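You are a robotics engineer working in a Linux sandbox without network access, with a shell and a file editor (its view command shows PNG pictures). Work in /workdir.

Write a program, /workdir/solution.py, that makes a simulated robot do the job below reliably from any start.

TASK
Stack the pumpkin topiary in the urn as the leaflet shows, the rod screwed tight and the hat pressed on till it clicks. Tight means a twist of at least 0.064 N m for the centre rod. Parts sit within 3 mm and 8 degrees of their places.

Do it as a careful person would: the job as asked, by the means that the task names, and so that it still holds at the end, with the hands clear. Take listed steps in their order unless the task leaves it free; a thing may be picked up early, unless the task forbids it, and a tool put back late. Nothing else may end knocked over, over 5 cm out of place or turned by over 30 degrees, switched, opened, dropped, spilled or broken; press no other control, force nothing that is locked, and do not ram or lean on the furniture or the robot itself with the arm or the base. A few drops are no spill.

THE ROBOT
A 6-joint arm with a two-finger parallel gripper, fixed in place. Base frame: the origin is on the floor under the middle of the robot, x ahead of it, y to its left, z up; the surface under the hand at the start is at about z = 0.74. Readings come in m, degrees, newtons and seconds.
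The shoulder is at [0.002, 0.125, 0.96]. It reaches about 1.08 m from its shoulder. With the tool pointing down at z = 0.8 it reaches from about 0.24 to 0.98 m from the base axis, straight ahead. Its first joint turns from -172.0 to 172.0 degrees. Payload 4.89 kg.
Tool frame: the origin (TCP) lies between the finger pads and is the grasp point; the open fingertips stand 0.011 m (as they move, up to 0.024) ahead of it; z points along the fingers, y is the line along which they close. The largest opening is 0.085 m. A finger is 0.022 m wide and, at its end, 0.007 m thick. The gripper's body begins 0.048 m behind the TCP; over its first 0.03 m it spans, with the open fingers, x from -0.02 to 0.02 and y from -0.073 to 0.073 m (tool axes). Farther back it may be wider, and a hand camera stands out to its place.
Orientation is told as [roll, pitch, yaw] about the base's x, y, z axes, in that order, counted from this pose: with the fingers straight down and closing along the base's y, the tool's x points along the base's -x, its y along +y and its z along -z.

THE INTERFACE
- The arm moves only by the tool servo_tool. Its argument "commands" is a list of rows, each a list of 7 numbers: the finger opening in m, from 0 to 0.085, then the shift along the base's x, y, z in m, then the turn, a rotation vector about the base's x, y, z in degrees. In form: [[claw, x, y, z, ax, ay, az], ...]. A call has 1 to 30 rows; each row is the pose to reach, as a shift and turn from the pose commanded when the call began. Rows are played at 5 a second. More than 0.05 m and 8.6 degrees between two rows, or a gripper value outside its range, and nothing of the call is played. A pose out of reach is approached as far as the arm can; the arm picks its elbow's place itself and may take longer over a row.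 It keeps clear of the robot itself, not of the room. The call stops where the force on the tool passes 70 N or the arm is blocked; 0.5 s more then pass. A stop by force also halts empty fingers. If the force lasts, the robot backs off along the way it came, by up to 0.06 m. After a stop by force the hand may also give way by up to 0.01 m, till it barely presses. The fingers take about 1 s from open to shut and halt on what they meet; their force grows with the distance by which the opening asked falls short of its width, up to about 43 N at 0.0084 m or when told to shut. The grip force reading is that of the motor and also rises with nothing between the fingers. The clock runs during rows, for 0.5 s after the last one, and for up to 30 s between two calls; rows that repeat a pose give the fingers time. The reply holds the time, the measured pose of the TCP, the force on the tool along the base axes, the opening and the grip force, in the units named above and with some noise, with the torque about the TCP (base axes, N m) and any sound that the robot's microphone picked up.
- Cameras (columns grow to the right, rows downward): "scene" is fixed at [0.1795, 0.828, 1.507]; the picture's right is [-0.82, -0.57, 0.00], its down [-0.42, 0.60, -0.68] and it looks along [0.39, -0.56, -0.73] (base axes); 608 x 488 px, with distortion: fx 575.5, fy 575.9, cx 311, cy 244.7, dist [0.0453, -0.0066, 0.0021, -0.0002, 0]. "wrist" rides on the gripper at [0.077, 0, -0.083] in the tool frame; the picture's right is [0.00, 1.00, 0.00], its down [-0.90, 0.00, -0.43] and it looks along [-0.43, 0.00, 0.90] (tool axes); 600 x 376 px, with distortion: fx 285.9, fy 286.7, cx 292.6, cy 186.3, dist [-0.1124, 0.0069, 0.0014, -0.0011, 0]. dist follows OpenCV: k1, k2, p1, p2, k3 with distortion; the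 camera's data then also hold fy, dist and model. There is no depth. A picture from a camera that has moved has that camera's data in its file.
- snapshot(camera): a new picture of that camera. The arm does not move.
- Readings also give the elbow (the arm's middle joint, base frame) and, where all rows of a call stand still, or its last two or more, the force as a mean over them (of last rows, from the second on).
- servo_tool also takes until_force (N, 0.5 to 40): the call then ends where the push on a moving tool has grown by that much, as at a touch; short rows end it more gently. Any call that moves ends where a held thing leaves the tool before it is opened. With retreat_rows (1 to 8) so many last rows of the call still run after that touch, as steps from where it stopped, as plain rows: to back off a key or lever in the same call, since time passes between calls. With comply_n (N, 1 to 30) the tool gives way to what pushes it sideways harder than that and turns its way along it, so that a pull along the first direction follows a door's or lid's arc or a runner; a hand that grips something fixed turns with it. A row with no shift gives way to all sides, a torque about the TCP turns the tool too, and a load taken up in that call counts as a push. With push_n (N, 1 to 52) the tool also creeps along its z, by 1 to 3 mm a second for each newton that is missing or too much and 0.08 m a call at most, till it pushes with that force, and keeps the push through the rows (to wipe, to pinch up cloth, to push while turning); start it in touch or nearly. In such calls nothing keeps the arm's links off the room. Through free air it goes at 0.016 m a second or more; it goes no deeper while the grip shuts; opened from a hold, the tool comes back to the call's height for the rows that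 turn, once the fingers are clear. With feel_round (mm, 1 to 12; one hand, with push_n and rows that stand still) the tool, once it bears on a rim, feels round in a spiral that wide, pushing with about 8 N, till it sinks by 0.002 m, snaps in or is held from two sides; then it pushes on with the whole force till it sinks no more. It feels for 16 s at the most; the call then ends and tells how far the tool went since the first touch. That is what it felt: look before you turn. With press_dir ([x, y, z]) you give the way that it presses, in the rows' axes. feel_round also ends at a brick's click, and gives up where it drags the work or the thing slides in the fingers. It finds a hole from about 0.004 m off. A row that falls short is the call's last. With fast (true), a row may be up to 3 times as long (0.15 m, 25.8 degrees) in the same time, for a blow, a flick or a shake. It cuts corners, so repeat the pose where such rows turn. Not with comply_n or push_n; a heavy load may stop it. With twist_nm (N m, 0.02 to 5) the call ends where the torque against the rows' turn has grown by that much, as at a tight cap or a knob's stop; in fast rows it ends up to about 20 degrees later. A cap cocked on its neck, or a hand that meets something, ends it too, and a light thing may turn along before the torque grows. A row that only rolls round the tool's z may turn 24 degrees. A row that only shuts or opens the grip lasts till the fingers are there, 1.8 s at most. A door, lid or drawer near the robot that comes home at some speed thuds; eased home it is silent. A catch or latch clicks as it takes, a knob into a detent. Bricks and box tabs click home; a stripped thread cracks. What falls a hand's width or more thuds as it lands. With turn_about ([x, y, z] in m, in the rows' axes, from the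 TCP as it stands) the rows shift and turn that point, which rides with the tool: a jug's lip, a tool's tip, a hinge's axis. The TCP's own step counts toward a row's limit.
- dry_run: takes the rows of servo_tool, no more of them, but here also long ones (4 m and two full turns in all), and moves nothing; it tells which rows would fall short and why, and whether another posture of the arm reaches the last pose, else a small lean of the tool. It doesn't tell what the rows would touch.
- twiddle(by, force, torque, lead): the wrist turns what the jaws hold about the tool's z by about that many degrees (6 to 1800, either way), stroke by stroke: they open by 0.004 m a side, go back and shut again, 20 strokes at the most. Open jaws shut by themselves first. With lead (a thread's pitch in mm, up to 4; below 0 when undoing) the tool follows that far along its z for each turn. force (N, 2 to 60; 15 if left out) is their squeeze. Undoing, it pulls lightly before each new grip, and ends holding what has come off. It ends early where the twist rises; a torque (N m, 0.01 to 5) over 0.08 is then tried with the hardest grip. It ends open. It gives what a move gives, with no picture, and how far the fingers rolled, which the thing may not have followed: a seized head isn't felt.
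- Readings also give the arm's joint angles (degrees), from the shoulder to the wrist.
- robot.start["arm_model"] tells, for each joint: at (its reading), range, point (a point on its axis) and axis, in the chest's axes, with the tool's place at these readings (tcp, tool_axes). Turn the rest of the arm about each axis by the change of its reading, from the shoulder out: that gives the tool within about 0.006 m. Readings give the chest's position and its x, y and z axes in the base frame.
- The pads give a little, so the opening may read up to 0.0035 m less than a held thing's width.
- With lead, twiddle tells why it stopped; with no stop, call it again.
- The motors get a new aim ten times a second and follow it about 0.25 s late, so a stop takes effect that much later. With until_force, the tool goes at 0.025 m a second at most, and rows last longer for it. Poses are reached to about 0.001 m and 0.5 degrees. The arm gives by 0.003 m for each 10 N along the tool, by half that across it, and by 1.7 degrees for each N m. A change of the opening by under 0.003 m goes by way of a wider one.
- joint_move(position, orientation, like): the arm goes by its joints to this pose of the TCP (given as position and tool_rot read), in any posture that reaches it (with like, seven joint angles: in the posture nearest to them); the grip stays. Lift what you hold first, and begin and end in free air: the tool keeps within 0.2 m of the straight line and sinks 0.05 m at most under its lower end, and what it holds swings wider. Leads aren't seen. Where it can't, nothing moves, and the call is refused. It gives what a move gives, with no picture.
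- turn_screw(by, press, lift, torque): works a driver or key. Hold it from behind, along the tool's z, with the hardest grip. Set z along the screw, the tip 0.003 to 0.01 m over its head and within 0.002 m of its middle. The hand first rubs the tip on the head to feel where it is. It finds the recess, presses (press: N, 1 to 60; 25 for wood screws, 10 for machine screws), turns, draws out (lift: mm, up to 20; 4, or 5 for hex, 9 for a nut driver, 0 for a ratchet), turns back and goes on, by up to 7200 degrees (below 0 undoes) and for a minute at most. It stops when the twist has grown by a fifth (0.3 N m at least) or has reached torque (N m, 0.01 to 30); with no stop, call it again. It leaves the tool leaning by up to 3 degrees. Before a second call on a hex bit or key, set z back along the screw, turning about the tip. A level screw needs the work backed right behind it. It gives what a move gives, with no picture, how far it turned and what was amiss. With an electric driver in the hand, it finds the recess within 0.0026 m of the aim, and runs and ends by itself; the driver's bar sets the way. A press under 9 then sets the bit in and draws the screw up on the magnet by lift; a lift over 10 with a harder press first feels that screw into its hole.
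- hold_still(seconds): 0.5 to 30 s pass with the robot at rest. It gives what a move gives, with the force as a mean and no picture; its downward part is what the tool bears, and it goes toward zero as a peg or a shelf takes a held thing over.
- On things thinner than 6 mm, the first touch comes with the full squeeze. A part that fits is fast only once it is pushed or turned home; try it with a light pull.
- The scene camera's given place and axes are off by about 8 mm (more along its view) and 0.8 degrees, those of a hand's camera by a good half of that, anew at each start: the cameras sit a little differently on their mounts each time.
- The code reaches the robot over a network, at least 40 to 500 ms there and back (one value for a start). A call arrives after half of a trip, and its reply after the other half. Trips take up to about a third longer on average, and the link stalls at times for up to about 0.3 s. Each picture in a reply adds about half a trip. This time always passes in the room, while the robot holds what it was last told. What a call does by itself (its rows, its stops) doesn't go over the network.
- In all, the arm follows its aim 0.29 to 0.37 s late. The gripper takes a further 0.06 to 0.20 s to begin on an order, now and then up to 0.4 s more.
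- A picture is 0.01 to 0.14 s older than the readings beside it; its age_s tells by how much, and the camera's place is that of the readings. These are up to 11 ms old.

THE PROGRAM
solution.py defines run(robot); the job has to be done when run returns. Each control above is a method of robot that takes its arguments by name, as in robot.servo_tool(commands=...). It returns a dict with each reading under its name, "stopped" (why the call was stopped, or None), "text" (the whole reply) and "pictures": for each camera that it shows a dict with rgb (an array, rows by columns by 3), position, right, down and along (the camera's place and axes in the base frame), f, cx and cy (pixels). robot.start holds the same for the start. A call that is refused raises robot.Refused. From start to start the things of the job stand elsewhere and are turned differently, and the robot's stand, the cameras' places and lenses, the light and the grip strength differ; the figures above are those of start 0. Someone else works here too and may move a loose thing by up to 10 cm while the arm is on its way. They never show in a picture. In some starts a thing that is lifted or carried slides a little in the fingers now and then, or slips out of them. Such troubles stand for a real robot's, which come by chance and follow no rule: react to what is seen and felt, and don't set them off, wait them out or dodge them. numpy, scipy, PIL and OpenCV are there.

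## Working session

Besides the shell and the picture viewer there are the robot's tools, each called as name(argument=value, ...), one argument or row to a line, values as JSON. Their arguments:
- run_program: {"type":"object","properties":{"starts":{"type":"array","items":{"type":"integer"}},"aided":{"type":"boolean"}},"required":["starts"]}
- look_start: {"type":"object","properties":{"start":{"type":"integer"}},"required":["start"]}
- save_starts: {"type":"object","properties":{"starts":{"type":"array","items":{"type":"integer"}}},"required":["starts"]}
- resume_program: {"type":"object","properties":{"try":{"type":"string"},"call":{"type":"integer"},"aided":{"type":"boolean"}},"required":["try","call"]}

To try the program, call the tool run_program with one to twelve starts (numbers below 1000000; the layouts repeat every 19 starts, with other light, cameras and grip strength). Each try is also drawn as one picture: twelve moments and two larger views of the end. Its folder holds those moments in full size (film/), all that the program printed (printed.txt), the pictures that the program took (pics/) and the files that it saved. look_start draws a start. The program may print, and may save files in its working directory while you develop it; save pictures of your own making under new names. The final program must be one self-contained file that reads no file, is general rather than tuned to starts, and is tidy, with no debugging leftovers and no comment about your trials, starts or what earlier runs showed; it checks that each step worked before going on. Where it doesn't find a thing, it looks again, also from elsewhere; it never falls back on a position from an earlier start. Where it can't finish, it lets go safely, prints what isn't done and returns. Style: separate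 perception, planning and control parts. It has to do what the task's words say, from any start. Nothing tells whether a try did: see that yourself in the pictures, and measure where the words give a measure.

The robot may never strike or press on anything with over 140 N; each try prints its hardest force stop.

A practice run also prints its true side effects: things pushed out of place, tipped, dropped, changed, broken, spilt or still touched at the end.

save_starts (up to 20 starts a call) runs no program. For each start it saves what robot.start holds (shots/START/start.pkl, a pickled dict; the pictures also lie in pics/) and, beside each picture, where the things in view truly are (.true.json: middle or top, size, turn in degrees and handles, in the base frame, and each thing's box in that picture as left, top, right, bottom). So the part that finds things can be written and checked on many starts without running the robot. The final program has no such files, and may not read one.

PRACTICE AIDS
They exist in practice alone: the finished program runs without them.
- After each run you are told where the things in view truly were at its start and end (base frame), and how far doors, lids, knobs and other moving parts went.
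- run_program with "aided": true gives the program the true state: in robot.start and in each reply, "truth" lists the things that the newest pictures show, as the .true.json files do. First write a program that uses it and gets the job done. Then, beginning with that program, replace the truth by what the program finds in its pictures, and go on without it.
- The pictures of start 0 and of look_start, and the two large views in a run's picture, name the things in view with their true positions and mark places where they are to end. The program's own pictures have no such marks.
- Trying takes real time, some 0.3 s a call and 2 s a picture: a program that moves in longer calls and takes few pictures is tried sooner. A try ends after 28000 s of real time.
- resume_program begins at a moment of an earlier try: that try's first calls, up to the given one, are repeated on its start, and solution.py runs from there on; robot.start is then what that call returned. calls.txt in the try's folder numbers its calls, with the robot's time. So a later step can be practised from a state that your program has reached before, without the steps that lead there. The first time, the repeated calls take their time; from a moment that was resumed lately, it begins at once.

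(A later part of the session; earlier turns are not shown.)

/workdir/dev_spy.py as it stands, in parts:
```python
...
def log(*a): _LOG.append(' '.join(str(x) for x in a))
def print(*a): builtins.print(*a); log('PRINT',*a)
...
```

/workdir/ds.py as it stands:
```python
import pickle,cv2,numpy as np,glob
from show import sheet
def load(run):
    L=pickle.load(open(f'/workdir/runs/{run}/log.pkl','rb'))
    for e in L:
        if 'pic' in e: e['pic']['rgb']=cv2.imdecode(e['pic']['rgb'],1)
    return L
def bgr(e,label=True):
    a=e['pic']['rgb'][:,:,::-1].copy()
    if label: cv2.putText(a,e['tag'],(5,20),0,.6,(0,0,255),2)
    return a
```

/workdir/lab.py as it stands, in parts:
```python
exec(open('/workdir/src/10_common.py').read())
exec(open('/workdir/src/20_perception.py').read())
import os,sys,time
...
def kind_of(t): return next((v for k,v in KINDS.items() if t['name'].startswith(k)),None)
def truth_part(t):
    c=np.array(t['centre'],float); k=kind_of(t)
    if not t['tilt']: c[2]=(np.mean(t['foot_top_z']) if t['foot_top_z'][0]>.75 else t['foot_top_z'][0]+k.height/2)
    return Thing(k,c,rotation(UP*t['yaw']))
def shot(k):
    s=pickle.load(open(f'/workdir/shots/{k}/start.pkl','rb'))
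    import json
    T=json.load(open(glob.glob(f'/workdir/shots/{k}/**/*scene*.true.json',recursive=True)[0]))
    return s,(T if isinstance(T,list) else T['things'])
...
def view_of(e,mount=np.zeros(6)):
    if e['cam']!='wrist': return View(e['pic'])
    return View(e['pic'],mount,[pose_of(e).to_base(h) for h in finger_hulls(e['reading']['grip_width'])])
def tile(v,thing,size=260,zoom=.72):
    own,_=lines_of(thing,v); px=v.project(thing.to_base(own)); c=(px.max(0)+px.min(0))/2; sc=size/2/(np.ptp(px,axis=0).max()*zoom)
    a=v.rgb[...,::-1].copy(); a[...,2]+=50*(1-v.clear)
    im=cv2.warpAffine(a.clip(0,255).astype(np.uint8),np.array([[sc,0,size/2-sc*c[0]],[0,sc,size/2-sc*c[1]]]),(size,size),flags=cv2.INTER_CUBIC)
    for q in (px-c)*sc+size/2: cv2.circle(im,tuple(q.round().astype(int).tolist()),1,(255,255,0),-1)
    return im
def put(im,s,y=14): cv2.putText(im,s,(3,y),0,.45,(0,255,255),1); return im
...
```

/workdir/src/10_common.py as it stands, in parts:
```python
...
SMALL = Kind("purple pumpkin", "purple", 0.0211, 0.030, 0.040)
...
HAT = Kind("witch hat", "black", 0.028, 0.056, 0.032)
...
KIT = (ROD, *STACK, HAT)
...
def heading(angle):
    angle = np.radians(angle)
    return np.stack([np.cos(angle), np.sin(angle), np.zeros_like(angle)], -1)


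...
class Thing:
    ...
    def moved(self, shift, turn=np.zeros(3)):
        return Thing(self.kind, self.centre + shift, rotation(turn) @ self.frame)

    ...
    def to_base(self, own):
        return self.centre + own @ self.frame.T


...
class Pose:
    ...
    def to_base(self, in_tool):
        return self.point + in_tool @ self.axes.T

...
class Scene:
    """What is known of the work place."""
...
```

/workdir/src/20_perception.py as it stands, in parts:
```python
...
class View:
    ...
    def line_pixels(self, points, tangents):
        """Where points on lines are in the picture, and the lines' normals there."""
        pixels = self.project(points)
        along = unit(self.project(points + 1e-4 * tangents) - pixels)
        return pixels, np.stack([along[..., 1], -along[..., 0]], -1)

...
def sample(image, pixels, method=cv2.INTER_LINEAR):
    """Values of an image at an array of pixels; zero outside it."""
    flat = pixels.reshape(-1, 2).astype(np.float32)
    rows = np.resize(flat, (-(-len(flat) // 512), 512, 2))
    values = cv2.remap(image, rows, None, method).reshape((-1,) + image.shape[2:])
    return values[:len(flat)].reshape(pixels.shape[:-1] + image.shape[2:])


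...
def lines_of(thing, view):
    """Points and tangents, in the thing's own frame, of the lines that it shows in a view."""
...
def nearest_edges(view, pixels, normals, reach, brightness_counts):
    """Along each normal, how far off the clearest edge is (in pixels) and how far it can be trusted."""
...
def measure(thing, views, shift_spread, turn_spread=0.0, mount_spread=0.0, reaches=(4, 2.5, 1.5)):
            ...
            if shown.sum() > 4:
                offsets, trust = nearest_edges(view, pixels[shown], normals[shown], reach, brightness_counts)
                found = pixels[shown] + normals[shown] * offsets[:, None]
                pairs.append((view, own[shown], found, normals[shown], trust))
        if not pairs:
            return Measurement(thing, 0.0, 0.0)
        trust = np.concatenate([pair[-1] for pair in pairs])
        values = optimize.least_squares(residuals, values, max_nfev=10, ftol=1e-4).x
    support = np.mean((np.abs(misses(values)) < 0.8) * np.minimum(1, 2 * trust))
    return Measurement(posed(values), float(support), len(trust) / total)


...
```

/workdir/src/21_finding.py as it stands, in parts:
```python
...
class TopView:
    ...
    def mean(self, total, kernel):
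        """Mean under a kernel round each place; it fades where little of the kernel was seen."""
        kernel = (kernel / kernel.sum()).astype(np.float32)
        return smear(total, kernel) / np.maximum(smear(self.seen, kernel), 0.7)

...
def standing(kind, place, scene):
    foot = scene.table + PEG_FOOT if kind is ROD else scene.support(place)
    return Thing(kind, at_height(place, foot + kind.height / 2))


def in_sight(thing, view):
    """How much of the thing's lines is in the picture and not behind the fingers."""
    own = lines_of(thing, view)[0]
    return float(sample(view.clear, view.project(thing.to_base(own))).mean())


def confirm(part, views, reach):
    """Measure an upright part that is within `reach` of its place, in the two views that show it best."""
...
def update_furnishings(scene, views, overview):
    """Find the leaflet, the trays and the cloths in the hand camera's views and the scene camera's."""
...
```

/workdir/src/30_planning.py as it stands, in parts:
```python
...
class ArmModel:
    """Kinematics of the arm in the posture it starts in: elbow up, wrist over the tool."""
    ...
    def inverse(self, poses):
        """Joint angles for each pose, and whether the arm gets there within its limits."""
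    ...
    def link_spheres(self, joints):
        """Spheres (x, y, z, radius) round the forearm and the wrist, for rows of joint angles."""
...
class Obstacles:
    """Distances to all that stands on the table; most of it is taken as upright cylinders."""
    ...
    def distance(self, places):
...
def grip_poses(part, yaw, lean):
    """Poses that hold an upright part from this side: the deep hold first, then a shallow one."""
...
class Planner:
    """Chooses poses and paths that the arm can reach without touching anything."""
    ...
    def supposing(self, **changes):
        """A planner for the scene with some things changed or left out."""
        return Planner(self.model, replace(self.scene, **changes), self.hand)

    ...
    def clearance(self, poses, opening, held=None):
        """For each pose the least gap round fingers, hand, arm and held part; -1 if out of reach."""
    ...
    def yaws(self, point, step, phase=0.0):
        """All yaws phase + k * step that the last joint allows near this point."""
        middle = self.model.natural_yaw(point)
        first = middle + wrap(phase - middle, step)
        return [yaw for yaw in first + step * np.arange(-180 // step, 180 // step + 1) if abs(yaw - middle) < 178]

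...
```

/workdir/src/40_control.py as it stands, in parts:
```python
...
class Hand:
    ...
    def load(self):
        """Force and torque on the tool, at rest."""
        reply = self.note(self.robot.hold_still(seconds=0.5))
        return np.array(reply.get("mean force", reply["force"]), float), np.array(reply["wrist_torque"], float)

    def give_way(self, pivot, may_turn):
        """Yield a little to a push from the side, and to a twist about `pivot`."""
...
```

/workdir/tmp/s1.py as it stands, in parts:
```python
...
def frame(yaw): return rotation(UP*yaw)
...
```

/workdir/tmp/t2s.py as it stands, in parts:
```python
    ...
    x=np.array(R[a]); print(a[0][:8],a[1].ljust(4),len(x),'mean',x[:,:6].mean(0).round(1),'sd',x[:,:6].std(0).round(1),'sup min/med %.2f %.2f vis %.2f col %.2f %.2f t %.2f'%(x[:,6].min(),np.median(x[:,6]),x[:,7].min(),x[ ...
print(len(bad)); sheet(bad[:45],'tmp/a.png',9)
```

```bash
cd /workdir
cat > lg.sh <<'E'
#!/bin/bash
# lg.sh run pattern before after
grep -m${5:-1} -B$3 -A$4 -- "$2" runs/$1/log.txt | sed 's/  */ /g; s/, /,/g; s/stopped in row/row/' | cut -c1-${W:-190}
E
chmod +x lg.sh; ./lg.sh 014_start5 "line_up_over_urn" 5 24; echo ...; ./lg.sh 014_start5 "PRINT" 2 14
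```

```text
 . 52 fetch.pick 70.6 [0.5291,-0.6706,0.9201] [0.0,0.1,135.2] F [0.3,0.6,-0.2] T [-0.04,-0.02,-0.02] g 0.0121 37.9 foot 0.8058 
 . 56 carry_to_urn 76.5 [0.3534,-0.6399,1.0236] [0.1,-0.1,-90.1] F [-0.3,-0.2,0.2] T [0.02,0.0,0.0] g 0.0121 38.1 foot 0.9093 dry3 
 # 57 PIC 15 wrist carry_to_urn
M moss [ 0.35236536 -0.60722519 0.80997366] [-0.1 -0.2 0. ] err [ 0.4 0.8 29. ] truetilt 0 yawerr -2.0
M measure_held centre rod [ 0.3541 -0.6392 0.9783] tilt 0.6 sup 0.95 vis 0.65 moved [0.6 1.1 1. ] err [0.1 0.8 1.3] truetilt 0 yawerr 4.7
 . 60 line_up_over_urn 79.2 [0.3518,-0.608,0.9559] [-0.4,0.4,-90.2] F [-0.2,0.3,0.2] T [-0.02,-0.04,-0.01] g 0.0121 37.7 foot 0.8426 dry2 
 # 61 PIC 16 wrist line_up_over_urn
M measure_held centre rod [ 0.352 -0.6063 0.912 ] tilt 0.5 sup 0.92 vis 0.65 moved [-0.1 0.6 1.4] err [-0. 1.7 2. ] truetilt 0 yawerr 4.6
 . 62 slide_on.line_up 80.8 [0.3518,-0.6082,0.9459] [-0.4,0.4,-90.2] F [0.1,-0.2,-0.9] T [0.01,-0.04,-0.03] g 0.0121 37.5 foot 0.8340 
 . 63 slide_on.line_up 82.1 [0.3532,-0.6093,0.9406] [-0.4,0.4,-90.2] F [0.3,0.1,0.2] T [0.0,0.04,-0.02] g 0.0121 37.8 foot 0.8287 
 . 64 slide_on.line_up 83.4 [0.3528,-0.608,0.9372] [-0.4,0.4,-90.2] F [0.2,0.2,-0.2] T [0.0,-0.02,0.0] g 0.0121 38.6 foot 0.8253 
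 . 65 slide_on.feel_along 85.4 [0.3523,-0.6079,0.9303] [-0.3,0.4,-90.2] F [-2.1,3.1,0.2] T [0.02,-0.04,-0.01] g 0.0121 37.7 foot 0.8184 row 6: TOUCH 
 . 66 give_way.load 86.7 [0.3524,-0.6081,0.9303] [-0.3,0.5,-90.2] F [-3.16,2.53,0.47] T [0.02,-0.08,0.01] g 0.0121 38.2 foot 0.8184 
 . 67 slide_on.give_way 88.0 [0.3521,-0.6079,0.9302] [-0.2,0.4,-90.2] F [-1.4,-0.7,0.6] T [-0.03,-0.1,0.01] g 0.0121 37.9 foot 0.8183 
 . 68 slide_on.feel_along 89.1 [0.3521,-0.6079,0.9302] [-0.2,0.4,-90.2] F [0.4,0.3,1.8] T [0.0,-0.08,-0.02] g 0.0121 37.7 foot 0.8183 
 . 69 slide_on.feel_along 90.6 [0.3521,-0.6078,0.9302] [-0.2,0.4,-90.2] F [-0.3,0.2,0.3] T [-0.04,-0.11,-0.03] g 0.0121 37.7 foot 0.8183 row 4: TOUCH 
 . 70 give_way.load 91.8 [0.3521,-0.6079,0.9302] [-0.2,0.4,-90.2] F [0.13,-0.31,0.44] T [-0.03,-0.11,0.0] g 0.0121 38.0 foot 0.8183 
 . 71 slide_on.give_way 93.1 [0.3521,-0.6079,0.9302] [-0.2,0.4,-90.2] F [-0.43,0.13,-0.03] T [-0.01,-0.13,-0.01] g 0.0121 37.7 foot 0.8183 
 . 72 slide_on.feel_along 94.5 [0.3521,-0.6079,0.9302] [-0.2,0.4,-90.2] F [-1.1,0.1,0.5] T [0.0,-0.07,-0.03] g 0.0121 37.6 foot 0.8183 row 3: TOUCH 
 . 73 give_way.load 95.8 [0.3521,-0.6079,0.9302] [-0.2,0.4,-90.2] F [-0.15,-0.01,0.11] T [-0.02,-0.1,-0.04] g 0.0121 38.5 foot 0.8183 
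 . 74 slide_on.give_way 97.1 [0.3521,-0.6079,0.9302] [-0.2,0.4,-90.2] F [-0.12,-0.03,0.15] T [0.0,-0.14,-0.01] g 0.0121 37.9 foot 0.8183 
 . 75 slide_on.feel_along 98.4 [0.3521,-0.6079,0.9302] [-0.2,0.4,-90.2] F [0.1,-0.2,-0.3] T [-0.03,-0.12,-0.04] g 0.0121 37.3 foot 0.8183 row 3: TOUCH 
 . 76 give_way.load 99.7 [0.352,-0.6076,0.9302] [-0.2,0.3,-90.2] F [0.2,-1.7,0.25] T [-0.05,-0.09,-0.01] g 0.0121 37.6 foot 0.8183 
 . 77 slide_on.give_way 101.0 [0.3521,-0.6078,0.9302] [-0.2,0.4,-90.2] F [-0.1,-0.8,-0.4] T [-0.06,-0.14,-0.05] g 0.0121 38.2 foot 0.8183 
 . 78 slide_on.feel_along 102.4 [0.3521,-0.6079,0.9302] [-0.3,0.4,-90.2] F [-1.2,-0.4,0.5] T [-0.02,-0.12,-0.02] g 0.0121 38.2 foot 0.8183 row 3: TOUCH 
 . 79 give_way.load 103.7 [0.3522,-0.6079,0.9302] [-0.3,0.4,-90.2] F [-0.69,0.01,0.09] T [0.05,-0.09,0.05] g 0.0121 37.7 foot 0.8183 
 . 80 slide_on.give_way 105.0 [0.3521,-0.6079,0.9302] [-0.3,0.4,-90.2] F [-0.94,0.14,-0.18] T [0.02,-0.08,-0.02] g 0.0121 37.7 foot 0.8183 
 . 81 slide_on.feel_along 106.2 [0.3522,-0.608,0.9302] [-0.3,0.5,-90.2] F [-1.0,0.3,0.6] T [0.05,-0.08,-0.02] g 0.0121 37.6 foot 0.8183 row 3: TOUCH 
 . 82 give_way.load 107.4 [0.3522,-0.608,0.9302] [-0.3,0.5,-90.2] F [-1.17,0.73,0.14] T [0.0,-0.08,-0.02] g 0.0121 38.1 foot 0.8183 
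 . 83 slide_on.give_way 108.8 [0.3522,-0.608,0.9302] [-0.3,0.5,-90.2] F [-2.3,0.7,-0.4] T [0.02,-0.11,-0.03] g 0.0121 37.0 foot 0.8183 
...
 . 103 give_way.load 135.5 [0.3521,-0.6076,0.9301] [-0.3,0.4,-90.2] F [-0.59,0.22,0.06] T [-0.01,-0.09,-0.03] g 0.0121 37.9 foot 0.8182 
 . 104 slide_on.give_way 136.8 [0.3521,-0.6076,0.9301] [-0.3,0.4,-90.2] F [-0.67,-0.23,0.05] T [-0.03,-0.07,-0.03] g 0.0121 37.4 foot 0.8182 
PRINT Trying again: the centre rod sticks before it is on its place.
 . 105 free_the_hand 138.1 [0.3531,-0.6069,0.9588] [-0.4,0.4,-90.2] F [-0.7,0.2,-0.6] T [-0.01,-0.02,0.04] g 0.0121 38.0 foot 0.8469 
 . 108 free_the_hand.put_down 140.8 [0.5297,-0.6734,0.908] [0.0,1.0,-75.2] F [-0.3,0.9,-0.1] T [-0.03,0.0,-0.02] g 0.0121 37.9 foot 0.7962 dry2 
 . 109 put_down.line_up 142.1 [0.5301,-0.6742,0.8831] [0.0,1.1,-75.2] F [0.6,-0.8,-0.8] T [0.04,-0.02,0.01] g 0.0121 37.8 foot 0.7713 
 . 110 put_down.feel_along 143.7 [0.5303,-0.6744,0.878] [0.0,1.1,-75.2] F [0.3,0.4,0.3] T [-0.03,-0.01,0.01] g 0.0121 38.4 foot 0.7662 row 4: TOUCH 
 . 111 put_down.set_opening 145.6 [0.5303,-0.6744,0.878] [0.0,1.1,-75.2] F [0.01,0.1,0.24] T [-0.02,-0.01,0.0] g 0.0345 0.1 
 . 112 free_the_hand.put_down 147.1 [0.5296,-0.6745,0.9273] [0.0,1.1,-75.2] F [-0.1,0.3,0.5] T [0.0,-0.01,-0.01] g 0.0345 0.1 
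 . 116 locate.close_views 151.8 [0.5137,-0.6748,0.9301] [0.1,-0.1,11.2] F [-0.1,0.6,0.6] T [0.03,0.0,-0.01] g 0.0853 0.1 dry3 
 # 117 PIC 17 wrist locate.close_views
 . 120 locate.close_views 156.4 [0.5264,-0.6543,0.9291] [-0.1,-0.1,-78.4] F [-0.5,-0.1,0.4] T [0.01,0.01,0.02] g 0.0853 0.1 dry2 
 # 121 PIC 18 wrist locate.close_views
M update_parts [('witch ',[0.415,-0.755]),('leaf c',[0.551,-0.764])] known 6
 . 124 locate.look_over 160.3 [0.5465,-0.6484,1.0703] [-0.1,15.1,-124.8] F [-0.5,-1.0,-0.1] T [0.0,0.02,0.0] g 0.0853 0.1 dry2 
 # 125 PIC 19 wrist locate.look_over
M update_parts [('witch ',[0.414,-0.755]),('leaf c',[0.437,-0.504]),('leaf c',[0.55,-0.763]),('orange',[0.325,-0.433]),('white ',[0.208,-0.582])] known 6
```

```bash
cd /workdir; for s in 2 4 10 14; do ./lg.sh 014_start$s "PRINT Try" 4 0 2 | grep -v PIC; echo; done; ./lg.sh 014_start11 "PRINT Try" 4 0;  grep "M furn" runs/014_start11/log.txt; echo; ./lg.sh 014_start9 "PRINT Try" 18 0 | grep -v PIC
```

```text
M update_parts [('purple',[-0.121,-0.51])] known 2
 . 817 fetch.pick 460.1 [-0.116,-0.5169,0.8187] [-0.3,35.2,-45.8] F [-0.8,0.8,0.0] T [0.02,0.03,-0.02] g 0.0564 0.0 dry188 
M confirm purple pumpkin [-0.1214 -0.5097 0.7548] tilt 0.0 sup 0.41 vis 1.00 moved [-0.2 0.5 0. ] err [-0.4 0.3 -0.2] truetilt 0 yawerr -1.8
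PRINT Trying again: the purple pumpkin is no longer where it was.
--
M update_parts [('purple',[-0.121,-0.51])] known 2
 . 1199 fetch.pick 492.9 [-0.1152,-0.5162,0.8172] [0.2,35.0,-46.5] F [0.6,-0.1,-0.9] T [0.03,-0.01,-0.02] g 0.0563 0.0 dry188 
M confirm purple pumpkin [-0.1213 -0.5095 0.7548] tilt 0.0 sup 0.44 vis 1.00 moved [-0.1 0.6 0. ] err [-0.3 0.5 -0.2] truetilt 0 yawerr -0.3
PRINT Trying again: the purple pumpkin is no longer where it was.

M update_parts [('purple',[0.807,-0.135])] known 2
 . 220 fetch.pick 426.8 [0.8037,-0.1414,0.82] [-0.1,27.1,-111.4] F [0.2,-0.1,0.8] T [-0.01,-0.02,-0.01] g 0.0565 0.0 dry2 
M confirm purple pumpkin [ 0.8072 -0.1354 0.7551] tilt 0.0 sup 0.38 vis 1.00 moved [-0.1 -0.5 0. ] err [-0.8 -0.4 0.1] truetilt 0 yawerr -1.3
PRINT Trying again: the purple pumpkin is no longer where it was.

M update_parts [('purple',[0.411,0.246])] known 2
 . 229 fetch.pick 413.0 [0.4145,0.2519,0.8171] [0.1,26.9,59.8] F [-0.4,0.3,-0.1] T [0.0,0.0,0.01] g 0.0556 0.1 dry2 
M confirm purple pumpkin [0.4123 0.2467 0.7546] tilt 0.0 sup 0.45 vis 1.00 moved [1. 0.7 0. ] err [ 0.3 -0.3 -0.4] truetilt 0 yawerr 3.4
PRINT Trying again: the purple pumpkin is no longer where it was.

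M update_parts [('purple',[0.327,-0.509])] known 2
 . 238 fetch.pick 441.6 [0.3298,-0.5034,0.8173] [-0.1,26.8,54.5] F [0.3,-0.2,0.3] T [0.0,0.0,-0.02] g 0.0562 0.1 dry2 
M confirm purple pumpkin [ 0.3261 -0.5104 0.7545] tilt 0.0 sup 0.22 vis 1.00 moved [-1.3 -1. 0. ] err [-15.9 75.6 -0.5] truetilt 0 yawerr 2.1
PRINT Trying again: the purple pumpkin is no longer where it was.

M measure_mounted purple pumpkin [ 0.268 -0.6747 0.9108] tilt 0.0 sup 0.85 vis 1.00 moved [-0.6 0.2 -6.6] err [-1. 0.3 -7.2] truetilt 0 yawerr 0.1
 . 249 locate.close_views 498.1 [0.4753,-0.822,0.86] [-0.1,25.4,-174.1] F [0.5,-0.5,0.2] T [-0.01,-0.02,-0.03] g 0.0854 0.1 dry2 
 # 250 PIC 43 wrist locate.close_views
M update_parts [('witch ',[0.511,-0.818])] known 1
PRINT Trying again: the fingers cannot get at the witch hat.
M furn (array([ 0.258, -0.888,  0.74 ]), -90) [(array([ 0.063, -0.681]), 6), (array([ 0.447, -0.683]), 0)] 4
M furn (array([ 0.252, -0.882,  0.739]), -90) [(array([ 0.065, -0.677]), 6), (array([ 0.45, -0.68]), 0)] 4

 . 12 survey 12.5 [0.5281,-0.454,1.0689] [0.0,15.3,-87.6] F [-0.4,-1.0,0.3] T [0.01,0.0,-0.03] g 0.0852 0.0 dry2 
M calibrate moss in the urn [ 0.3786 -0.6136 0.81 ] tilt 0.0 sup 1.00 vis 0.81 moved [0. 0. 0.] err [-1.4 3.4 29. ] truetilt 0 yawerr 4.0
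M furn (array([ 0.357,-0.83 ,0.74 ]),-90) [(array([ 0.163,-0.643]),174),(array([ 0.556,-0.622]),-1)] 4
M update_parts [('witch ',[0.466,-0.773]),('leaf c',[0.566,-0.63]),('leaf c',[0.38,-0.463]),('centre',[0.52,-0.678]),('purple',[0.147,-0.498]),('white ',[0.324,-0.761]),('orange',[0.284,-0.4
 . 17 survey 20.9 [0.3856,-0.6525,0.911] [0.4,26.6,-79.2] F [0.0,0.3,0.6] T [0.01,0.04,-0.02] g 0.0852 0.1 dry2 
 . 21 survey 25.9 [0.4045,-0.6863,0.9115] [-0.5,0.1,10.8] F [-0.1,0.6,-0.7] T [-0.01,0.0,0.02] g 0.0852 0.1 dry2 
 . 25 survey 29.8 [0.3529,-0.5017,0.8796] [0.0,35.1,60.5] F [-0.7,0.6,0.2] T [-0.02,0.01,0.0] g 0.0852 0.0 dry2 
 . 29 survey 34.9 [0.3816,-0.5974,0.8962] [0.1,17.3,-48.0] F [0.0,-1.2,-0.3] T [0.02,-0.01,0.01] g 0.0852 0.0 dry2 
 . 30 survey 39.1 [0.4091,-0.6859,0.9101] [0.0,-0.1,-149.2] F [-0.2,0.5,0.8] T [0.0,0.02,-0.03] g 0.0852 0.1 
 . 34 survey 43.6 [0.3629,-0.4995,0.881] [-0.2,34.8,140.3] F [0.3,0.1,0.3] T [-0.02,-0.03,0.0] g 0.0852 0.0 dry2 
M calibrate moss in the urn [ 0.3802 -0.6174 0.8098] tilt 0.0 sup 0.61 vis 0.93 moved [0. 0. 0.] err [33.2 53.6 28.8] truetilt 0 yawerr 6.0
PRINT Trying again: the views of the urn do not agree.
```

```bash
cd /workdir; cat > tmp/v1.py <<'E'
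exec(open('lab.py').read())
ims=[]
for s in (2,4,10,14):
    L=load(f'014_start{s}')
    e=[e for e in L if e['tag']=='fetch.pick' and e['mounted']==5][0]
    v=view_of(e,e['mount']); t=[t for t in e['truth'] if kind_of(t) is SMALL][0]
    p=truth_part(t); r=confirm(p,[v],.003)
    ims.append(put(tile(v,r.thing,300,1.1),'%d %.2f'%(s,r.support)))
L=load('014_start11'); e=[e for e in L if e['mounted']==6][0]
a=bgr(e); b=bgr(L[0])
top=np.hstack(ims); bot=np.hstack([a,b[112:,:600]])
cv2.imwrite('tmp/a.png',np.vstack([top,bot]))
E
python3 tmp/v1.py; grep -h "M confirm" runs/014*/log.txt | awk '{k=$3; for(i=1;i<=NF;i++) if($i=="sup") a[k]=a[k]" "$(i+1)} END{for(k in a) print k,a[k]}'; grep -h "M measure_held" runs/014*/log.txt | awk '{k=$3; for(i=1;i<=NF;i++) if($i=="sup") if(!(k in a)||$(i+1)<a[k]) a[k]=$(i+1)} END{for(k in a) print "held min",k,a[k]}'; grep -h "M measure_mounted" runs/014*/log.txt | awk '{k=$3; for(i=1;i<=NF;i++) if($i=="sup") if(!(k in a)||$(i+1)<a[k]) a[k]=$(i+1)} END{for(k in a) print "mounted min",k,a[k]}'
```

```text
orange  0.76 0.83 0.56 0.66 0.72 0.85 0.64 0.73 0.70 0.85 0.79
purple  0.47 0.45 0.49 0.59 0.53 0.67 0.22 0.57 0.41 0.44 0.68 0.48 0.38 0.55 0.52 0.49
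white  0.71 0.96 0.92 0.94 0.71 0.94 0.78 0.62 0.91 0.91 0.79
centre  1.00 0.99 1.00 1.00 1.00 1.00 1.00 1.00 1.00 1.00 1.00 1.00
leaf  0.95 0.87 0.91 0.95 0.95 0.96 0.95 0.91 0.97 0.84 0.89 0.90 0.89 0.88 0.93 0.87 0.85 0.84 0.93 0.93 0.89 0.82 0.88
witch  0.75 0.81 0.78 0.78 0.79 0.79 0.79 0.73 0.77 0.80
held min orange 0.76
held min purple 0.71
held min white 0.79
held min centre 0.85
held min leaf 0.80
held min witch 0.57
mounted min orange 0.59
mounted min purple 0.81
mounted min white 0.71
mounted min centre 0.93
mounted min leaf 0.76
mounted min witch 0.72
```

View /workdir/tmp/a.png

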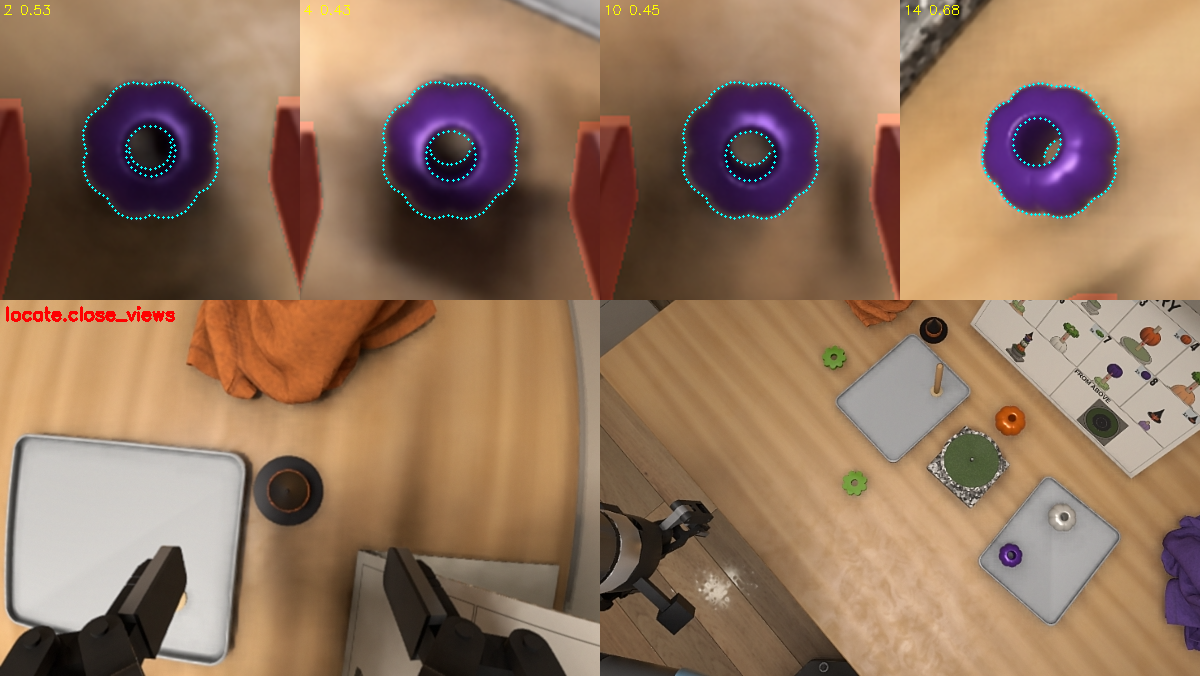

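```bash
cd /workdir; cat > tmp/v2.py <<'E'
exec(open('lab.py').read())
for s in (2,4,10):
    L=load(f'014_start{s}')
    e=[e for e in L if e['tag']=='fetch.pick' and e['mounted']==5][0]
    v=view_of(e,e['mount']); t=[t for t in e['truth'] if kind_of(t) is SMALL][0]
    p=confirm(truth_part(t),[v],.003).thing
    own,tan=lines_of(p,v); px,n=v.line_pixels(p.to_base(own),tan@p.frame.T)
    out=np.sign(np.sum((px-px[:96].mean(0))*n,1))
    o,tr=nearest_edges(v,px,n,2.5,1.0)
    print(s,'off',(o*out)[:96:4].round(1)); print(' trust',tr[:96:4].round(1)); print(' bore',(o*out)[96::3].round(1),tr[96::3].round(1))
    k=0; print(sample(v.rgb,px[k]+n[k]*out[k]*np.arange(-4,5)[:,None]).round().T)
E
python3 tmp/v2.py
cat > tmp/v3.py <<'E'
exec(open('lab.py').read()); exec(open('src/30_planning.py').read())
L=load('014_start11'); e=[e for e in L if e['mounted']==6][0]; mt=e['mount']
V=[view_of(x,mt) for x in L if x['tag']=='survey' and x['cam']=='wrist']; S=[view_of(x) for x in L if x['tag']=='survey' and x['cam']=='scene'][0]
sc=Scene(moss=e['moss'],mounted=6); update_furnishings(sc,V,S); print(np.array(sc.heaps))
st=shot(11)[0]; model=ArmModel(st)
hat=standing(HAT,np.array([.511,-.818,0]),sc); pl=Planner(model,sc,None)
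for name,ch in (('all',{}),('noheap',dict(heaps=[])),('noleaf',dict(leaflet=None)),('notray',dict(trays=[]))):
  for lean in (0,27):
    ys=pl.yaws(hat.centre,30); print(name,lean,(pl.supposing(**ch).clearance([grip_poses(hat,y,lean)[0] for y in ys],.054)*1e3).round().astype(int))
print(np.round(ys))
E
python3 tmp/v3.py
```

```text
2 off [-1.2 -0.8 -0.2 -0.2 -0.5  0.2 -0.5 -0.2 -0.5 -0.5 -1.2 -1.2 -0.8 -2.  -0.8 -0.  -1.  -2.2 -0.2 -1.8 -0.5  2.5 -1.8 -1.2]
 trust [1. 1. 1. 1. 1. 1. 1. 1. 1. 1. 1. 1. 1. 1. 1. 1. 1. 1. 1. 1. 1. 0. 1. 1.]
 bore [-1.  -0.   0.8  0.5 -0.  -1.5  1.2  1.2  1.5 -1.   0.8 -0.  -0.   0.8  1. ] [1. 1. 1. 1. 1. 1. 1. 1. 1. 1. 1. 1. 1. 1. 1.]
[[ 42.  50.  67.  90. 112. 125. 131. 134. 135.]
 [ 20.  29.  46.  69.  90. 103. 108. 110. 111.]
 [ 44.  45.  53.  67.  80.  88.  90.  91.  92.]]
4 off [-1.5 -1.  -0.8 -0.8 -0.2 -0.5 -0.5 -0.  -0.2 -0.  -0.  -0.5 -0.2 -1.2 -1.5 -1.8  2.5  2.5 -0.  -1.8  2.5  2.5 -2.2 -2.2]
 trust [1. 1. 1. 1. 1. 1. 1. 1. 1. 1. 1. 1. 1. 1. 1. 1. 0. 0. 1. 1. 0. 0. 1. 1.]
 bore [ 1.5  2.2  0.8  1.2  0.8  2.2  1.5  1.2  1.2  1.8  1.   0.2 -1.2 -0.8] [1. 1. 1. 1. 1. 1. 1. 1. 1. 1. 1. 1. 1. 1.]
[[56. 58. 61. 62. 57. 49. 43. 40. 39.]
 [25. 29. 35. 39. 37. 31. 26. 25. 24.]
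 [73. 69. 66. 59. 46. 32. 23. 20. 18.]]
10 off [-2.2  2.5 -2.2 -1.  -1.5 -1.5 -1.2 -0.8 -0.5 -0.8 -1.  -0.5 -0.8 -0.2 -0.2 -0.2 -0.2 -0.5 -0.5 -0.8 -1.  -1.  -2.  -2. ]
 trust [1. 0. 1. 1. 1. 1. 1. 1. 1. 1. 1. 1. 1. 1. 1. 1. 1. 1. 1. 1. 1. 1. 1. 1.]
 bore [ 1.2  1.2  1.   1.8 -0.  -1.   0.5  0.5 -0.  -2.  -0.2 -0.   0.5] [1. 1. 1. 1. 1. 1. 1. 1. 1. 1. 1. 1. 1.]
[[52. 61. 74. 81. 77. 71. 68. 67. 68.]
 [31. 41. 54. 61. 59. 53. 51. 50. 51.]
 [53. 56. 61. 60. 51. 42. 38. 37. 37.]]
[[ 0.6411 -0.8199  0.1     0.8025]
 [ 0.6411 -0.8199  0.05    0.865 ]
 [-0.1648 -0.8407  0.1043  0.8025]
 [-0.1648 -0.8407  0.0522  0.865 ]]
all 0 [-1000 -1000 -1000 -1000 -1000 -1000 -1000 -1000 -1000 -1000 -1000 -1000]
all 27 [  -48   -43    -6 -1000 -1000 -1000 -1000 -1000 -1000 -1000   -27   -27]
noheap 0 [-1000 -1000 -1000 -1000 -1000 -1000 -1000 -1000 -1000 -1000 -1000 -1000]
noheap 27 [  -48   -43    -6 -1000 -1000 -1000 -1000 -1000 -1000 -1000     6     5]
noleaf 0 [-1000 -1000 -1000 -1000 -1000 -1000 -1000 -1000 -1000 -1000 -1000 -1000]
noleaf 27 [  -48   -43    -6 -1000 -1000 -1000 -1000 -1000 -1000 -1000   -27   -27]
notray 0 [-1000 -1000 -1000 -1000 -1000 -1000 -1000 -1000 -1000 -1000 -1000 -1000]
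notray 27 [  -48   -43    -6 -1000 -1000 -1000 -1000 -1000 -1000 -1000   -27   -27]
[-240. -210. -180. -150. -120.  -90.  -60.  -30.    0.   30.   60.   90.]
```

```bash
cd /workdir; cat > tmp/v4.py <<'E'
exec(open('lab.py').read())
src=open('src/20_perception.py').read().replace("< 0.8) * np.minimum","< TOL) * np.minimum"); exec(src)
rng=np.random.default_rng(0); R={}
for run in glob.glob('runs/014_*')[int(sys.argv[1])::2]:
    L=load(run[5:])
    for e in L:
        if e['tag'] in('fetch.pick','locate.close_views') and e['mounted'] in (1,3,5,6):
            k=KIT[e['mounted']]; T=[t for t in e['truth'] if kind_of(t) is k]
            if not T: continue
            v=view_of(e,e['mount']); p=truth_part(T[0])
            if in_sight(p,v)<.9: continue
            q=p.moved(heading(rng.uniform(0,360))*rng.uniform(.045,.07))
            for TOL in (.8,1.3):
                R.setdefault((k.name,TOL,'pos'),[]).append(confirm(p,[v],.003).support)
                if in_sight(q,v)>.8: R.setdefault((k.name,TOL,'neg'),[]).append(confirm(q,[v],.003).support)
for k in sorted(R): print(k,len(R[k]),np.percentile(R[k],[0,50,100]).round(2))
E
python3 tmp/v4.py 0 > tmp/o0.txt & python3 tmp/v4.py 1 > tmp/o1.txt; wait; paste tmp/o0.txt tmp/o1.txt
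cat >> tmp/v3.py <<'E'
ob=Obstacles(replace(sc,heaps=[]))
for y in (-240,-210,90):
    p=grip_poses(hat,y,27)[0]; j,ok=model.inverse([p]); S=model.link_spheres(j)[0]; d=ob.distance(S[:,:3])-S[:,3]; print(y,j.round(),S[d.argmin()],d.argmin(),d.min())
print({(t['name'],tuple(t['size']),tuple(t['foot_top_z'])) for k in range(19) for t in shot(k)[1] if 'shirt' in t['name']})
E
python3 tmp/v3.py | tail -4
```

```text
('orange pumpkin', 0.8, 'neg') 11 [0.06 0.13 0.21]	('orange pumpkin', 0.8, 'neg') 7 [0.05 0.13 0.22]
('orange pumpkin', 0.8, 'pos') 12 [0.25 0.72 0.82]	('orange pumpkin', 0.8, 'pos') 12 [0.52 0.67 0.81]
('orange pumpkin', 1.3, 'neg') 11 [0.06 0.15 0.27]	('orange pumpkin', 1.3, 'neg') 7 [0.07 0.19 0.32]
('orange pumpkin', 1.3, 'pos') 12 [0.34 0.88 0.92]	('orange pumpkin', 1.3, 'pos') 12 [0.73 0.86 0.98]
('purple pumpkin', 0.8, 'neg') 10 [0.   0.04 0.15]	('purple pumpkin', 0.8, 'neg') 19 [0.   0.12 0.33]
('purple pumpkin', 0.8, 'pos') 12 [0.45 0.5  0.59]	('purple pumpkin', 0.8, 'pos') 23 [0.37 0.52 0.79]
('purple pumpkin', 1.3, 'neg') 10 [0.   0.07 0.23]	('purple pumpkin', 1.3, 'neg') 19 [0.   0.14 0.5 ]
('purple pumpkin', 1.3, 'pos') 12 [0.6  0.67 0.79]	('purple pumpkin', 1.3, 'pos') 23 [0.57 0.72 0.96]
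('white pumpkin', 0.8, 'neg') 7 [0.09 0.13 0.21]	('white pumpkin', 0.8, 'neg') 9 [0.   0.09 0.18]
('white pumpkin', 0.8, 'pos') 10 [0.59 0.78 0.93]	('white pumpkin', 0.8, 'pos') 12 [0.43 0.78 0.93]
('white pumpkin', 1.3, 'neg') 7 [0.1  0.14 0.27]	('white pumpkin', 1.3, 'neg') 9 [0.01 0.12 0.2 ]
('white pumpkin', 1.3, 'pos') 10 [0.69 0.87 0.96]	('white pumpkin', 1.3, 'pos') 12 [0.66 0.88 0.98]
('witch hat', 0.8, 'neg') 11 [0.   0.12 0.22]	('witch hat', 0.8, 'neg') 11 [0.07 0.1  0.19]
('witch hat', 0.8, 'pos') 13 [0.65 0.73 0.83]	('witch hat', 0.8, 'pos') 12 [0.68 0.73 0.8 ]
('witch hat', 1.3, 'neg') 11 [0.   0.17 0.34]	('witch hat', 1.3, 'neg') 11 [0.08 0.13 0.25]
('witch hat', 1.3, 'pos') 13 [0.83 0.88 0.95]	('witch hat', 1.3, 'pos') 12 [0.82 0.87 0.94]
[-240. -210. -180. -150. -120.  -90.  -60.  -30.    0.   30.   60.   90.]
-240 [[-71.  64.  57. 148.  85. 170.]] [ 0.304  -0.6756  0.9422  0.055 ] 8 -0.03768041327713277
-210 [[-74.  65.  52. 138.  71. 139.]] [ 0.2636 -0.7039  0.9528  0.055 ] 8 -0.03297622848997908
90 [[ -67.   66.   52.  143.  100. -159.]] [ 0.3585 -0.6701  0.9447  0.055 ] 8 0.014980460171242958Traceback (most recent call last):
  File "/workdir/tmp/v3.py", line 14, in <module>
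    print({(t['name'],tuple(t['size']),tuple(t['foot_top_z'])) for k in range(19) for t in shot(k)[1] if 'shirt' in t['name']})
                            ~^^^^^^^^
KeyError: 'size'
```

```bash
cd /workdir; cat > tmp/st.py <<'E'
import re,glob,sys,numpy as np
np.set_printoptions(precision=1,suppress=True,linewidth=170)
D={}
def vec(s): return np.array([float(x) for x in s.split()])
for f in sorted(sum([glob.glob(f'runs/{p}*/log.txt') for p in sys.argv[1:]],[])):
    last=''
    for l in open(f):
        if 'PIC' in l: last=l.split()[-1].split('.')[-1]
        m=re.match(r'M measure_held (\w+).*tilt ([\d.]+) sup.*moved \[(.*?)\] err \[(.*?)\] truetilt (\d+)',l)
        if m:
            mv,er=vec(m[3]),vec(m[4]); D.setdefault((m[1],last[:5]),[]).append([np.hypot(*er[:2]),er[2],np.hypot(*(er-mv)[:2]),(er-mv)[2],np.linalg.norm(mv),float(m[2])-int(m[5])])
            if np.linalg.norm(mv)>2.5 or float(m[2])>2.5: print(f[5:-8],last,re.sub(r'\s+',' ',l[15:])[:170])
        m=re.match(r'M moss \[.*?\] \[(.*?)\] err \[(.*?)\]',l)
        if m: mv,er=vec(m[1]),vec(m[2]); D.setdefault(('moss',''),[]).append([np.hypot(*er[:2]),0,np.hypot(*(er-mv)[:2]),0,np.linalg.norm(mv),0])
print('cols: pic xy, pic z, prior xy, prior z, moved, tilt-true')
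for k in sorted(D): a=np.array(D[k]); print(k,len(a),'med',np.median(a,0),'max',np.abs(a).max(0))
E
python3 tmp/st.py 013 014; grep -h "give_way.load" runs/014*/log.txt | wc -l; grep -c "give_way.load" runs/014*/log.txt | tr '\n' ' '; python3 - <<'E'
exec(open('/workdir/lab.py').read())
print([t for t in shot(0)[1] if 'shirt' in t['name']][:1])
E
```

```text
014_start10 line_up_over_urn leaf collar [0.5598 0.2717 0.9707] tilt 3.5 sup 0.89 vis 0.91 moved [-0.4 -0.4 -0.4] err [-0.2 0.7 -2.3] truetilt 3 yawerr -0.3 
014_start11 carry_to_urn leaf collar [ 0.1863 -0.7628 0.9589] tilt 0.5 sup 0.93 vis 0.90 moved [-0.4 0.4 -2.6] err [-0.7 0.2 -1.1] truetilt 0 yawerr -0.1 
014_start11 carry_to_urn leaf collar [ 0.1892 -0.7621 0.9594] tilt 2.1 sup 0.94 vis 0.90 moved [ 1.4 1.6 -3. ] err [ 0.2 -0.1 -1.6] truetilt 2 yawerr -0.3 
014_start20 line_up_over_urn leaf collar [ 0.2484 -0.5512 0.971 ] tilt 2.6 sup 0.89 vis 0.98 moved [-0.5 -0.2 -0.5] err [-0.6 -0.2 -1. ] truetilt 2 yawerr 0.0 
014_start4 carry_to_urn centre rod [0.8394 0.1154 0.9757] tilt 1.0 sup 0.91 vis 0.69 moved [ 2.5 0.4 -1.6] err [ 2.4 0.4 -1.3] truetilt 0 yawerr -0.3 
014_start9 carry_to_urn leaf collar [ 0.465 -0.6587 0.9586] tilt 2.5 sup 0.84 vis 0.99 moved [-0.2 -0.6 -2.8] err [ 0. -0.7 -3.4] truetilt 0 yawerr 0.3 
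cols: pic xy, pic z, prior xy, prior z, moved, tilt-true
('centre', 'carry') 13 med [ 0.8 -0.4  0.5 -0.3  0.9  0.4] max [2.4 1.3 0.9 0.9 3.  1. ]
('centre', 'line_') 13 med [ 0.7  0.2  0.5 -0.4  0.7  0.4] max [2.7 2.4 2.4 2.  2.2 0.9]
('leaf', 'carry') 24 med [ 0.5 -1.4  0.5 -0.2  1.5  0.5] max [1.3 3.4 2.1 1.5 3.7 2.5]
('leaf', 'line_') 27 med [ 0.5 -1.8  0.5 -1.5  0.7  0.6] max [1.2 2.9 2.1 3.3 2.4 1.7]
('moss', '') 84 med [0.6 0.  0.6 0.  0.3 0. ] max [1.5 0.  1.3 0.  0.8 0. ]
('orange', 'carry') 12 med [ 0.4  0.1  0.5 -0.1  0.7  0.6] max [1.  1.3 1.1 0.9 1.3 1.3]
('orange', 'line_') 13 med [ 0.7 -0.4  0.5 -0.2  0.9  0.3] max [1.3 1.7 1.1 1.9 1.6 0.9]
('purple', 'carry') 12 med [ 0.7 -1.4  0.6 -0.3  1.3  0.7] max [1.4 2.1 1.3 1.5 2.2 1.5]
('purple', 'line_') 12 med [ 0.5 -1.6  0.6 -1.4  0.6  0.5] max [1.5 2.7 1.6 2.7 1.9 1.4]
('white', 'carry') 12 med [ 0.5 -0.9  0.7 -0.3  0.8  0.9] max [0.9 1.5 1.3 1.4 1.8 2.2]
('white', 'line_') 12 med [ 0.6 -0.1  0.5 -0.4  0.5  0.6] max [1.1 1.2 1.2 1.9 1.2 1.1]
('witch', 'carry') 11 med [ 0.9 -1.1  0.5 -0.3  1.1  0.8] max [1.7 2.3 1.6 0.8 1.7 1.4]
('witch', 'line_') 12 med [ 0.5 -1.3  0.7 -1.4  0.5  0.8] max [1.2 1.9 1.3 2.  0.9 2.2]
50
runs/014_start1/log.txt:0 runs/014_start10/log.txt:1 runs/014_start11/log.txt:3 runs/014_start12/log.txt:3 runs/014_start13/log.txt:4 runs/014_start14/log.txt:8 runs/014_start2/log.txt:2 runs/014_start20/log.txt:12 runs/014_start4/log.txt:1 runs/014_start5/log.txt:13 runs/014_start7/log.txt:2 runs/014_start9/log.txt:1 []
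```

```bash
cd /workdir; W=170 ./lg.sh 014_start9 "slipped" 6 12 | grep -v PIC; echo; W=170 ./lg.sh 014_start7 "measure_held orange" 0 16 | grep -v PIC
```

```text
M confirm leaf collar [ 0.3809 -0.4665 0.7439] tilt 0.0 sup 0.89 vis 1.00 moved [-0.1 0.2 0. ] err [-0.1 -0.5 -0.1] truetilt 0 yawerr -0.2
 . 162 pick.feel_along 388.0 [0.3766,-0.4704,0.7744] [0.1,26.6,-131.9] F [-0.5,-0.6,-0.6] T [0.01,0.0,-0.02] g 0.0603 0.1 
 . 163 pick.feel_along 389.6 [0.3786,-0.4709,0.7659] [0.1,26.6,-131.9] F [0.0,0.9,0.7] T [0.01,-0.02,0.0] g 0.0603 0.1 
 . 164 take.set_opening 391.5 [0.3785,-0.4709,0.7659] [0.2,26.6,-131.9] F [-0.03,0.0,-0.03] T [-0.01,-0.01,-0.01] g 0.0469 21.2 
 . 165 fetch.pick 393.1 [0.3776,-0.469,0.827] [0.0,27.0,-132.0] F [0.8,-0.1,-0.1] T [-0.02,-0.03,-0.01] g 0.0469 20.6 foot 0.8006 
 . 169 carry_to_urn 396.3 [0.3027,-0.588,0.9595] [0.5,26.7,-140.5] F [-1.0,-0.7,-0.3] T [0.02,-0.1,-0.04] g 0.0 15.8 foot 0.9330 dry3 row 8: the held thing left the tool 
PRINT Trying again: the leaf collar slipped out of the fingers.
 . 170 free_the_hand.set_opening 398.0 [0.3038,-0.5872,0.9591] [0.6,26.6,-140.4] F [0.18,-0.17,-0.07] T [-0.03,-0.02,0.01] g 0.0121 0.1 
 . 174 locate.close_views 402.1 [0.5542,-0.6655,0.8385] [-0.2,25.5,-109.2] F [0.0,-1.0,0.2] T [0.01,0.02,0.0] g 0.0848 0.0 dry3 
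M update_parts [('leaf c',[0.567,-0.634])] known 4
 . 178 fetch.pick 404.7 [0.5659,-0.64,0.8208] [0.0,27.1,-109.1] F [-0.4,0.4,0.3] T [-0.03,-0.01,0.0] g 0.0612 0.1 dry2 
M confirm leaf collar [ 0.5667 -0.6336 0.7479] tilt 0.0 sup 0.82 vis 1.00 moved [ 0.2 -0. 0. ] err [-0.3 -0.6 -0.1] truetilt 0 yawerr 0.1
 . 180 pick.feel_along 407.9 [0.5658,-0.6359,0.7803] [0.0,27.1,-109.1] F [-0.2,0.0,-0.1] T [0.01,0.0,-0.03] g 0.0612 0.1 
 . 181 pick.feel_along 409.7 [0.5645,-0.6379,0.7696] [0.0,27.1,-109.1] F [0.7,-0.2,0.0] T [0.0,-0.01,0.0] g 0.0612 0.1 
 . 182 take.set_opening 411.6 [0.5646,-0.6379,0.7699] [0.0,27.1,-109.1] F [-0.02,-0.09,0.14] T [-0.02,0.01,-0.02] g 0.0469 21.2 
 . 183 fetch.pick 413.2 [0.5646,-0.639,0.8311] [0.0,27.1,-109.1] F [-0.1,-0.2,-0.5] T [0.01,-0.02,-0.02] g 0.0469 21.3 foot 0.8046 
 . 187 carry_to_urn 418.4 [0.2444,-0.7445,0.984] [0.4,27.1,-144.0] F [0.0,0.4,0.1] T [0.01,-0.01,-0.04] g 0.0469 21.0 foot 0.9575 dry3 

M measure_held orange pumpkin [0.6659 0.53 0.9793] tilt 0.9 sup 0.85 vis 0.80 moved [-0.6 -0.1 1.2] err [-0.1 -0. 1.3] truetilt 1 yawerr 0.3
 . 118 line_up_over_urn 308.5 [0.6861,0.4231,0.9927] [-0.1,26.6,99.3] F [0.5,0.5,-0.8] T [0.01,-0.04,0.01] g 0.0569 33.7 foot 0.9637 dry2 
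M measure_held orange pumpkin [0.6864 0.4175 0.9836] tilt 0.9 sup 0.89 vis 0.81 moved [-0.1 0.2 -0. ] err [-0.6 -0.5 0.6] truetilt 0 yawerr -0.0
 . 120 slide_on.line_up 310.1 [0.6866,0.4203,0.9876] [-0.1,26.6,99.3] F [0.1,1.0,0.3] T [0.0,-0.03,0.05] g 0.0569 33.8 foot 0.9585 
 . 121 slide_on.line_up 311.4 [0.6874,0.4205,0.9814] [-0.1,26.6,99.3] F [0.1,0.1,0.1] T [0.02,0.01,-0.02] g 0.0569 33.0 foot 0.9523 
 . 122 slide_on.line_up 312.5 [0.6873,0.4203,0.9783] [-0.1,26.6,99.3] F [0.6,0.4,-0.3] T [-0.02,0.0,0.0] g 0.0569 33.5 foot 0.9492 
 . 123 slide_on.feel_along 314.5 [0.6873,0.4204,0.9707] [-0.1,26.7,99.3] F [-0.2,-0.8,-0.5] T [-0.02,-0.02,-0.01] g 0.0569 33.3 foot 0.9417 
 . 124 slide_on.feel_along 320.3 [0.6868,0.4199,0.8458] [-0.1,26.6,99.3] F [0.8,0.3,-0.6] T [0.02,-0.01,0.04] g 0.0569 33.6 foot 0.8167 
 . 125 slide_on.feel_along 322.5 [0.687,0.42,0.8401] [-0.1,26.6,99.3] F [1.1,-0.7,0.5] T [-0.01,0.0,0.0] g 0.0569 33.7 foot 0.8110 row 8: TOUCH 
 . 126 let_go_and_rise.set_opening 324.3 [0.687,0.42,0.8401] [-0.1,26.6,99.3] F [-0.26,0.11,0.13] T [-0.03,-0.03,0.0] g 0.0716 0.1 
 . 127 let_go_and_rise 326.5 [0.6861,0.4193,1.0201] [0.2,26.5,99.5] F [-0.2,0.7,0.3] T [0.01,-0.02,0.01] g 0.0716 0.0 
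M measure_mounted orange pumpkin [0.6872 0.4161 0.8174] tilt 0.0 sup 0.71 vis 1.00 moved [ 0. 1.1 -12.5] err [ -0.8 1.1 -12.6] truetilt 0 yawerr 0.4
 . 132 locate.close_views 329.9 [0.5336,0.5155,0.8368] [-0.2,25.5,108.1] F [0.5,0.2,0.5] T [0.03,-0.02,0.02] g 0.0852 0.0 dry3 
M update_parts [('leaf c',[0.545,0.482]),('white ',[0.401,0.379])] known 5
```

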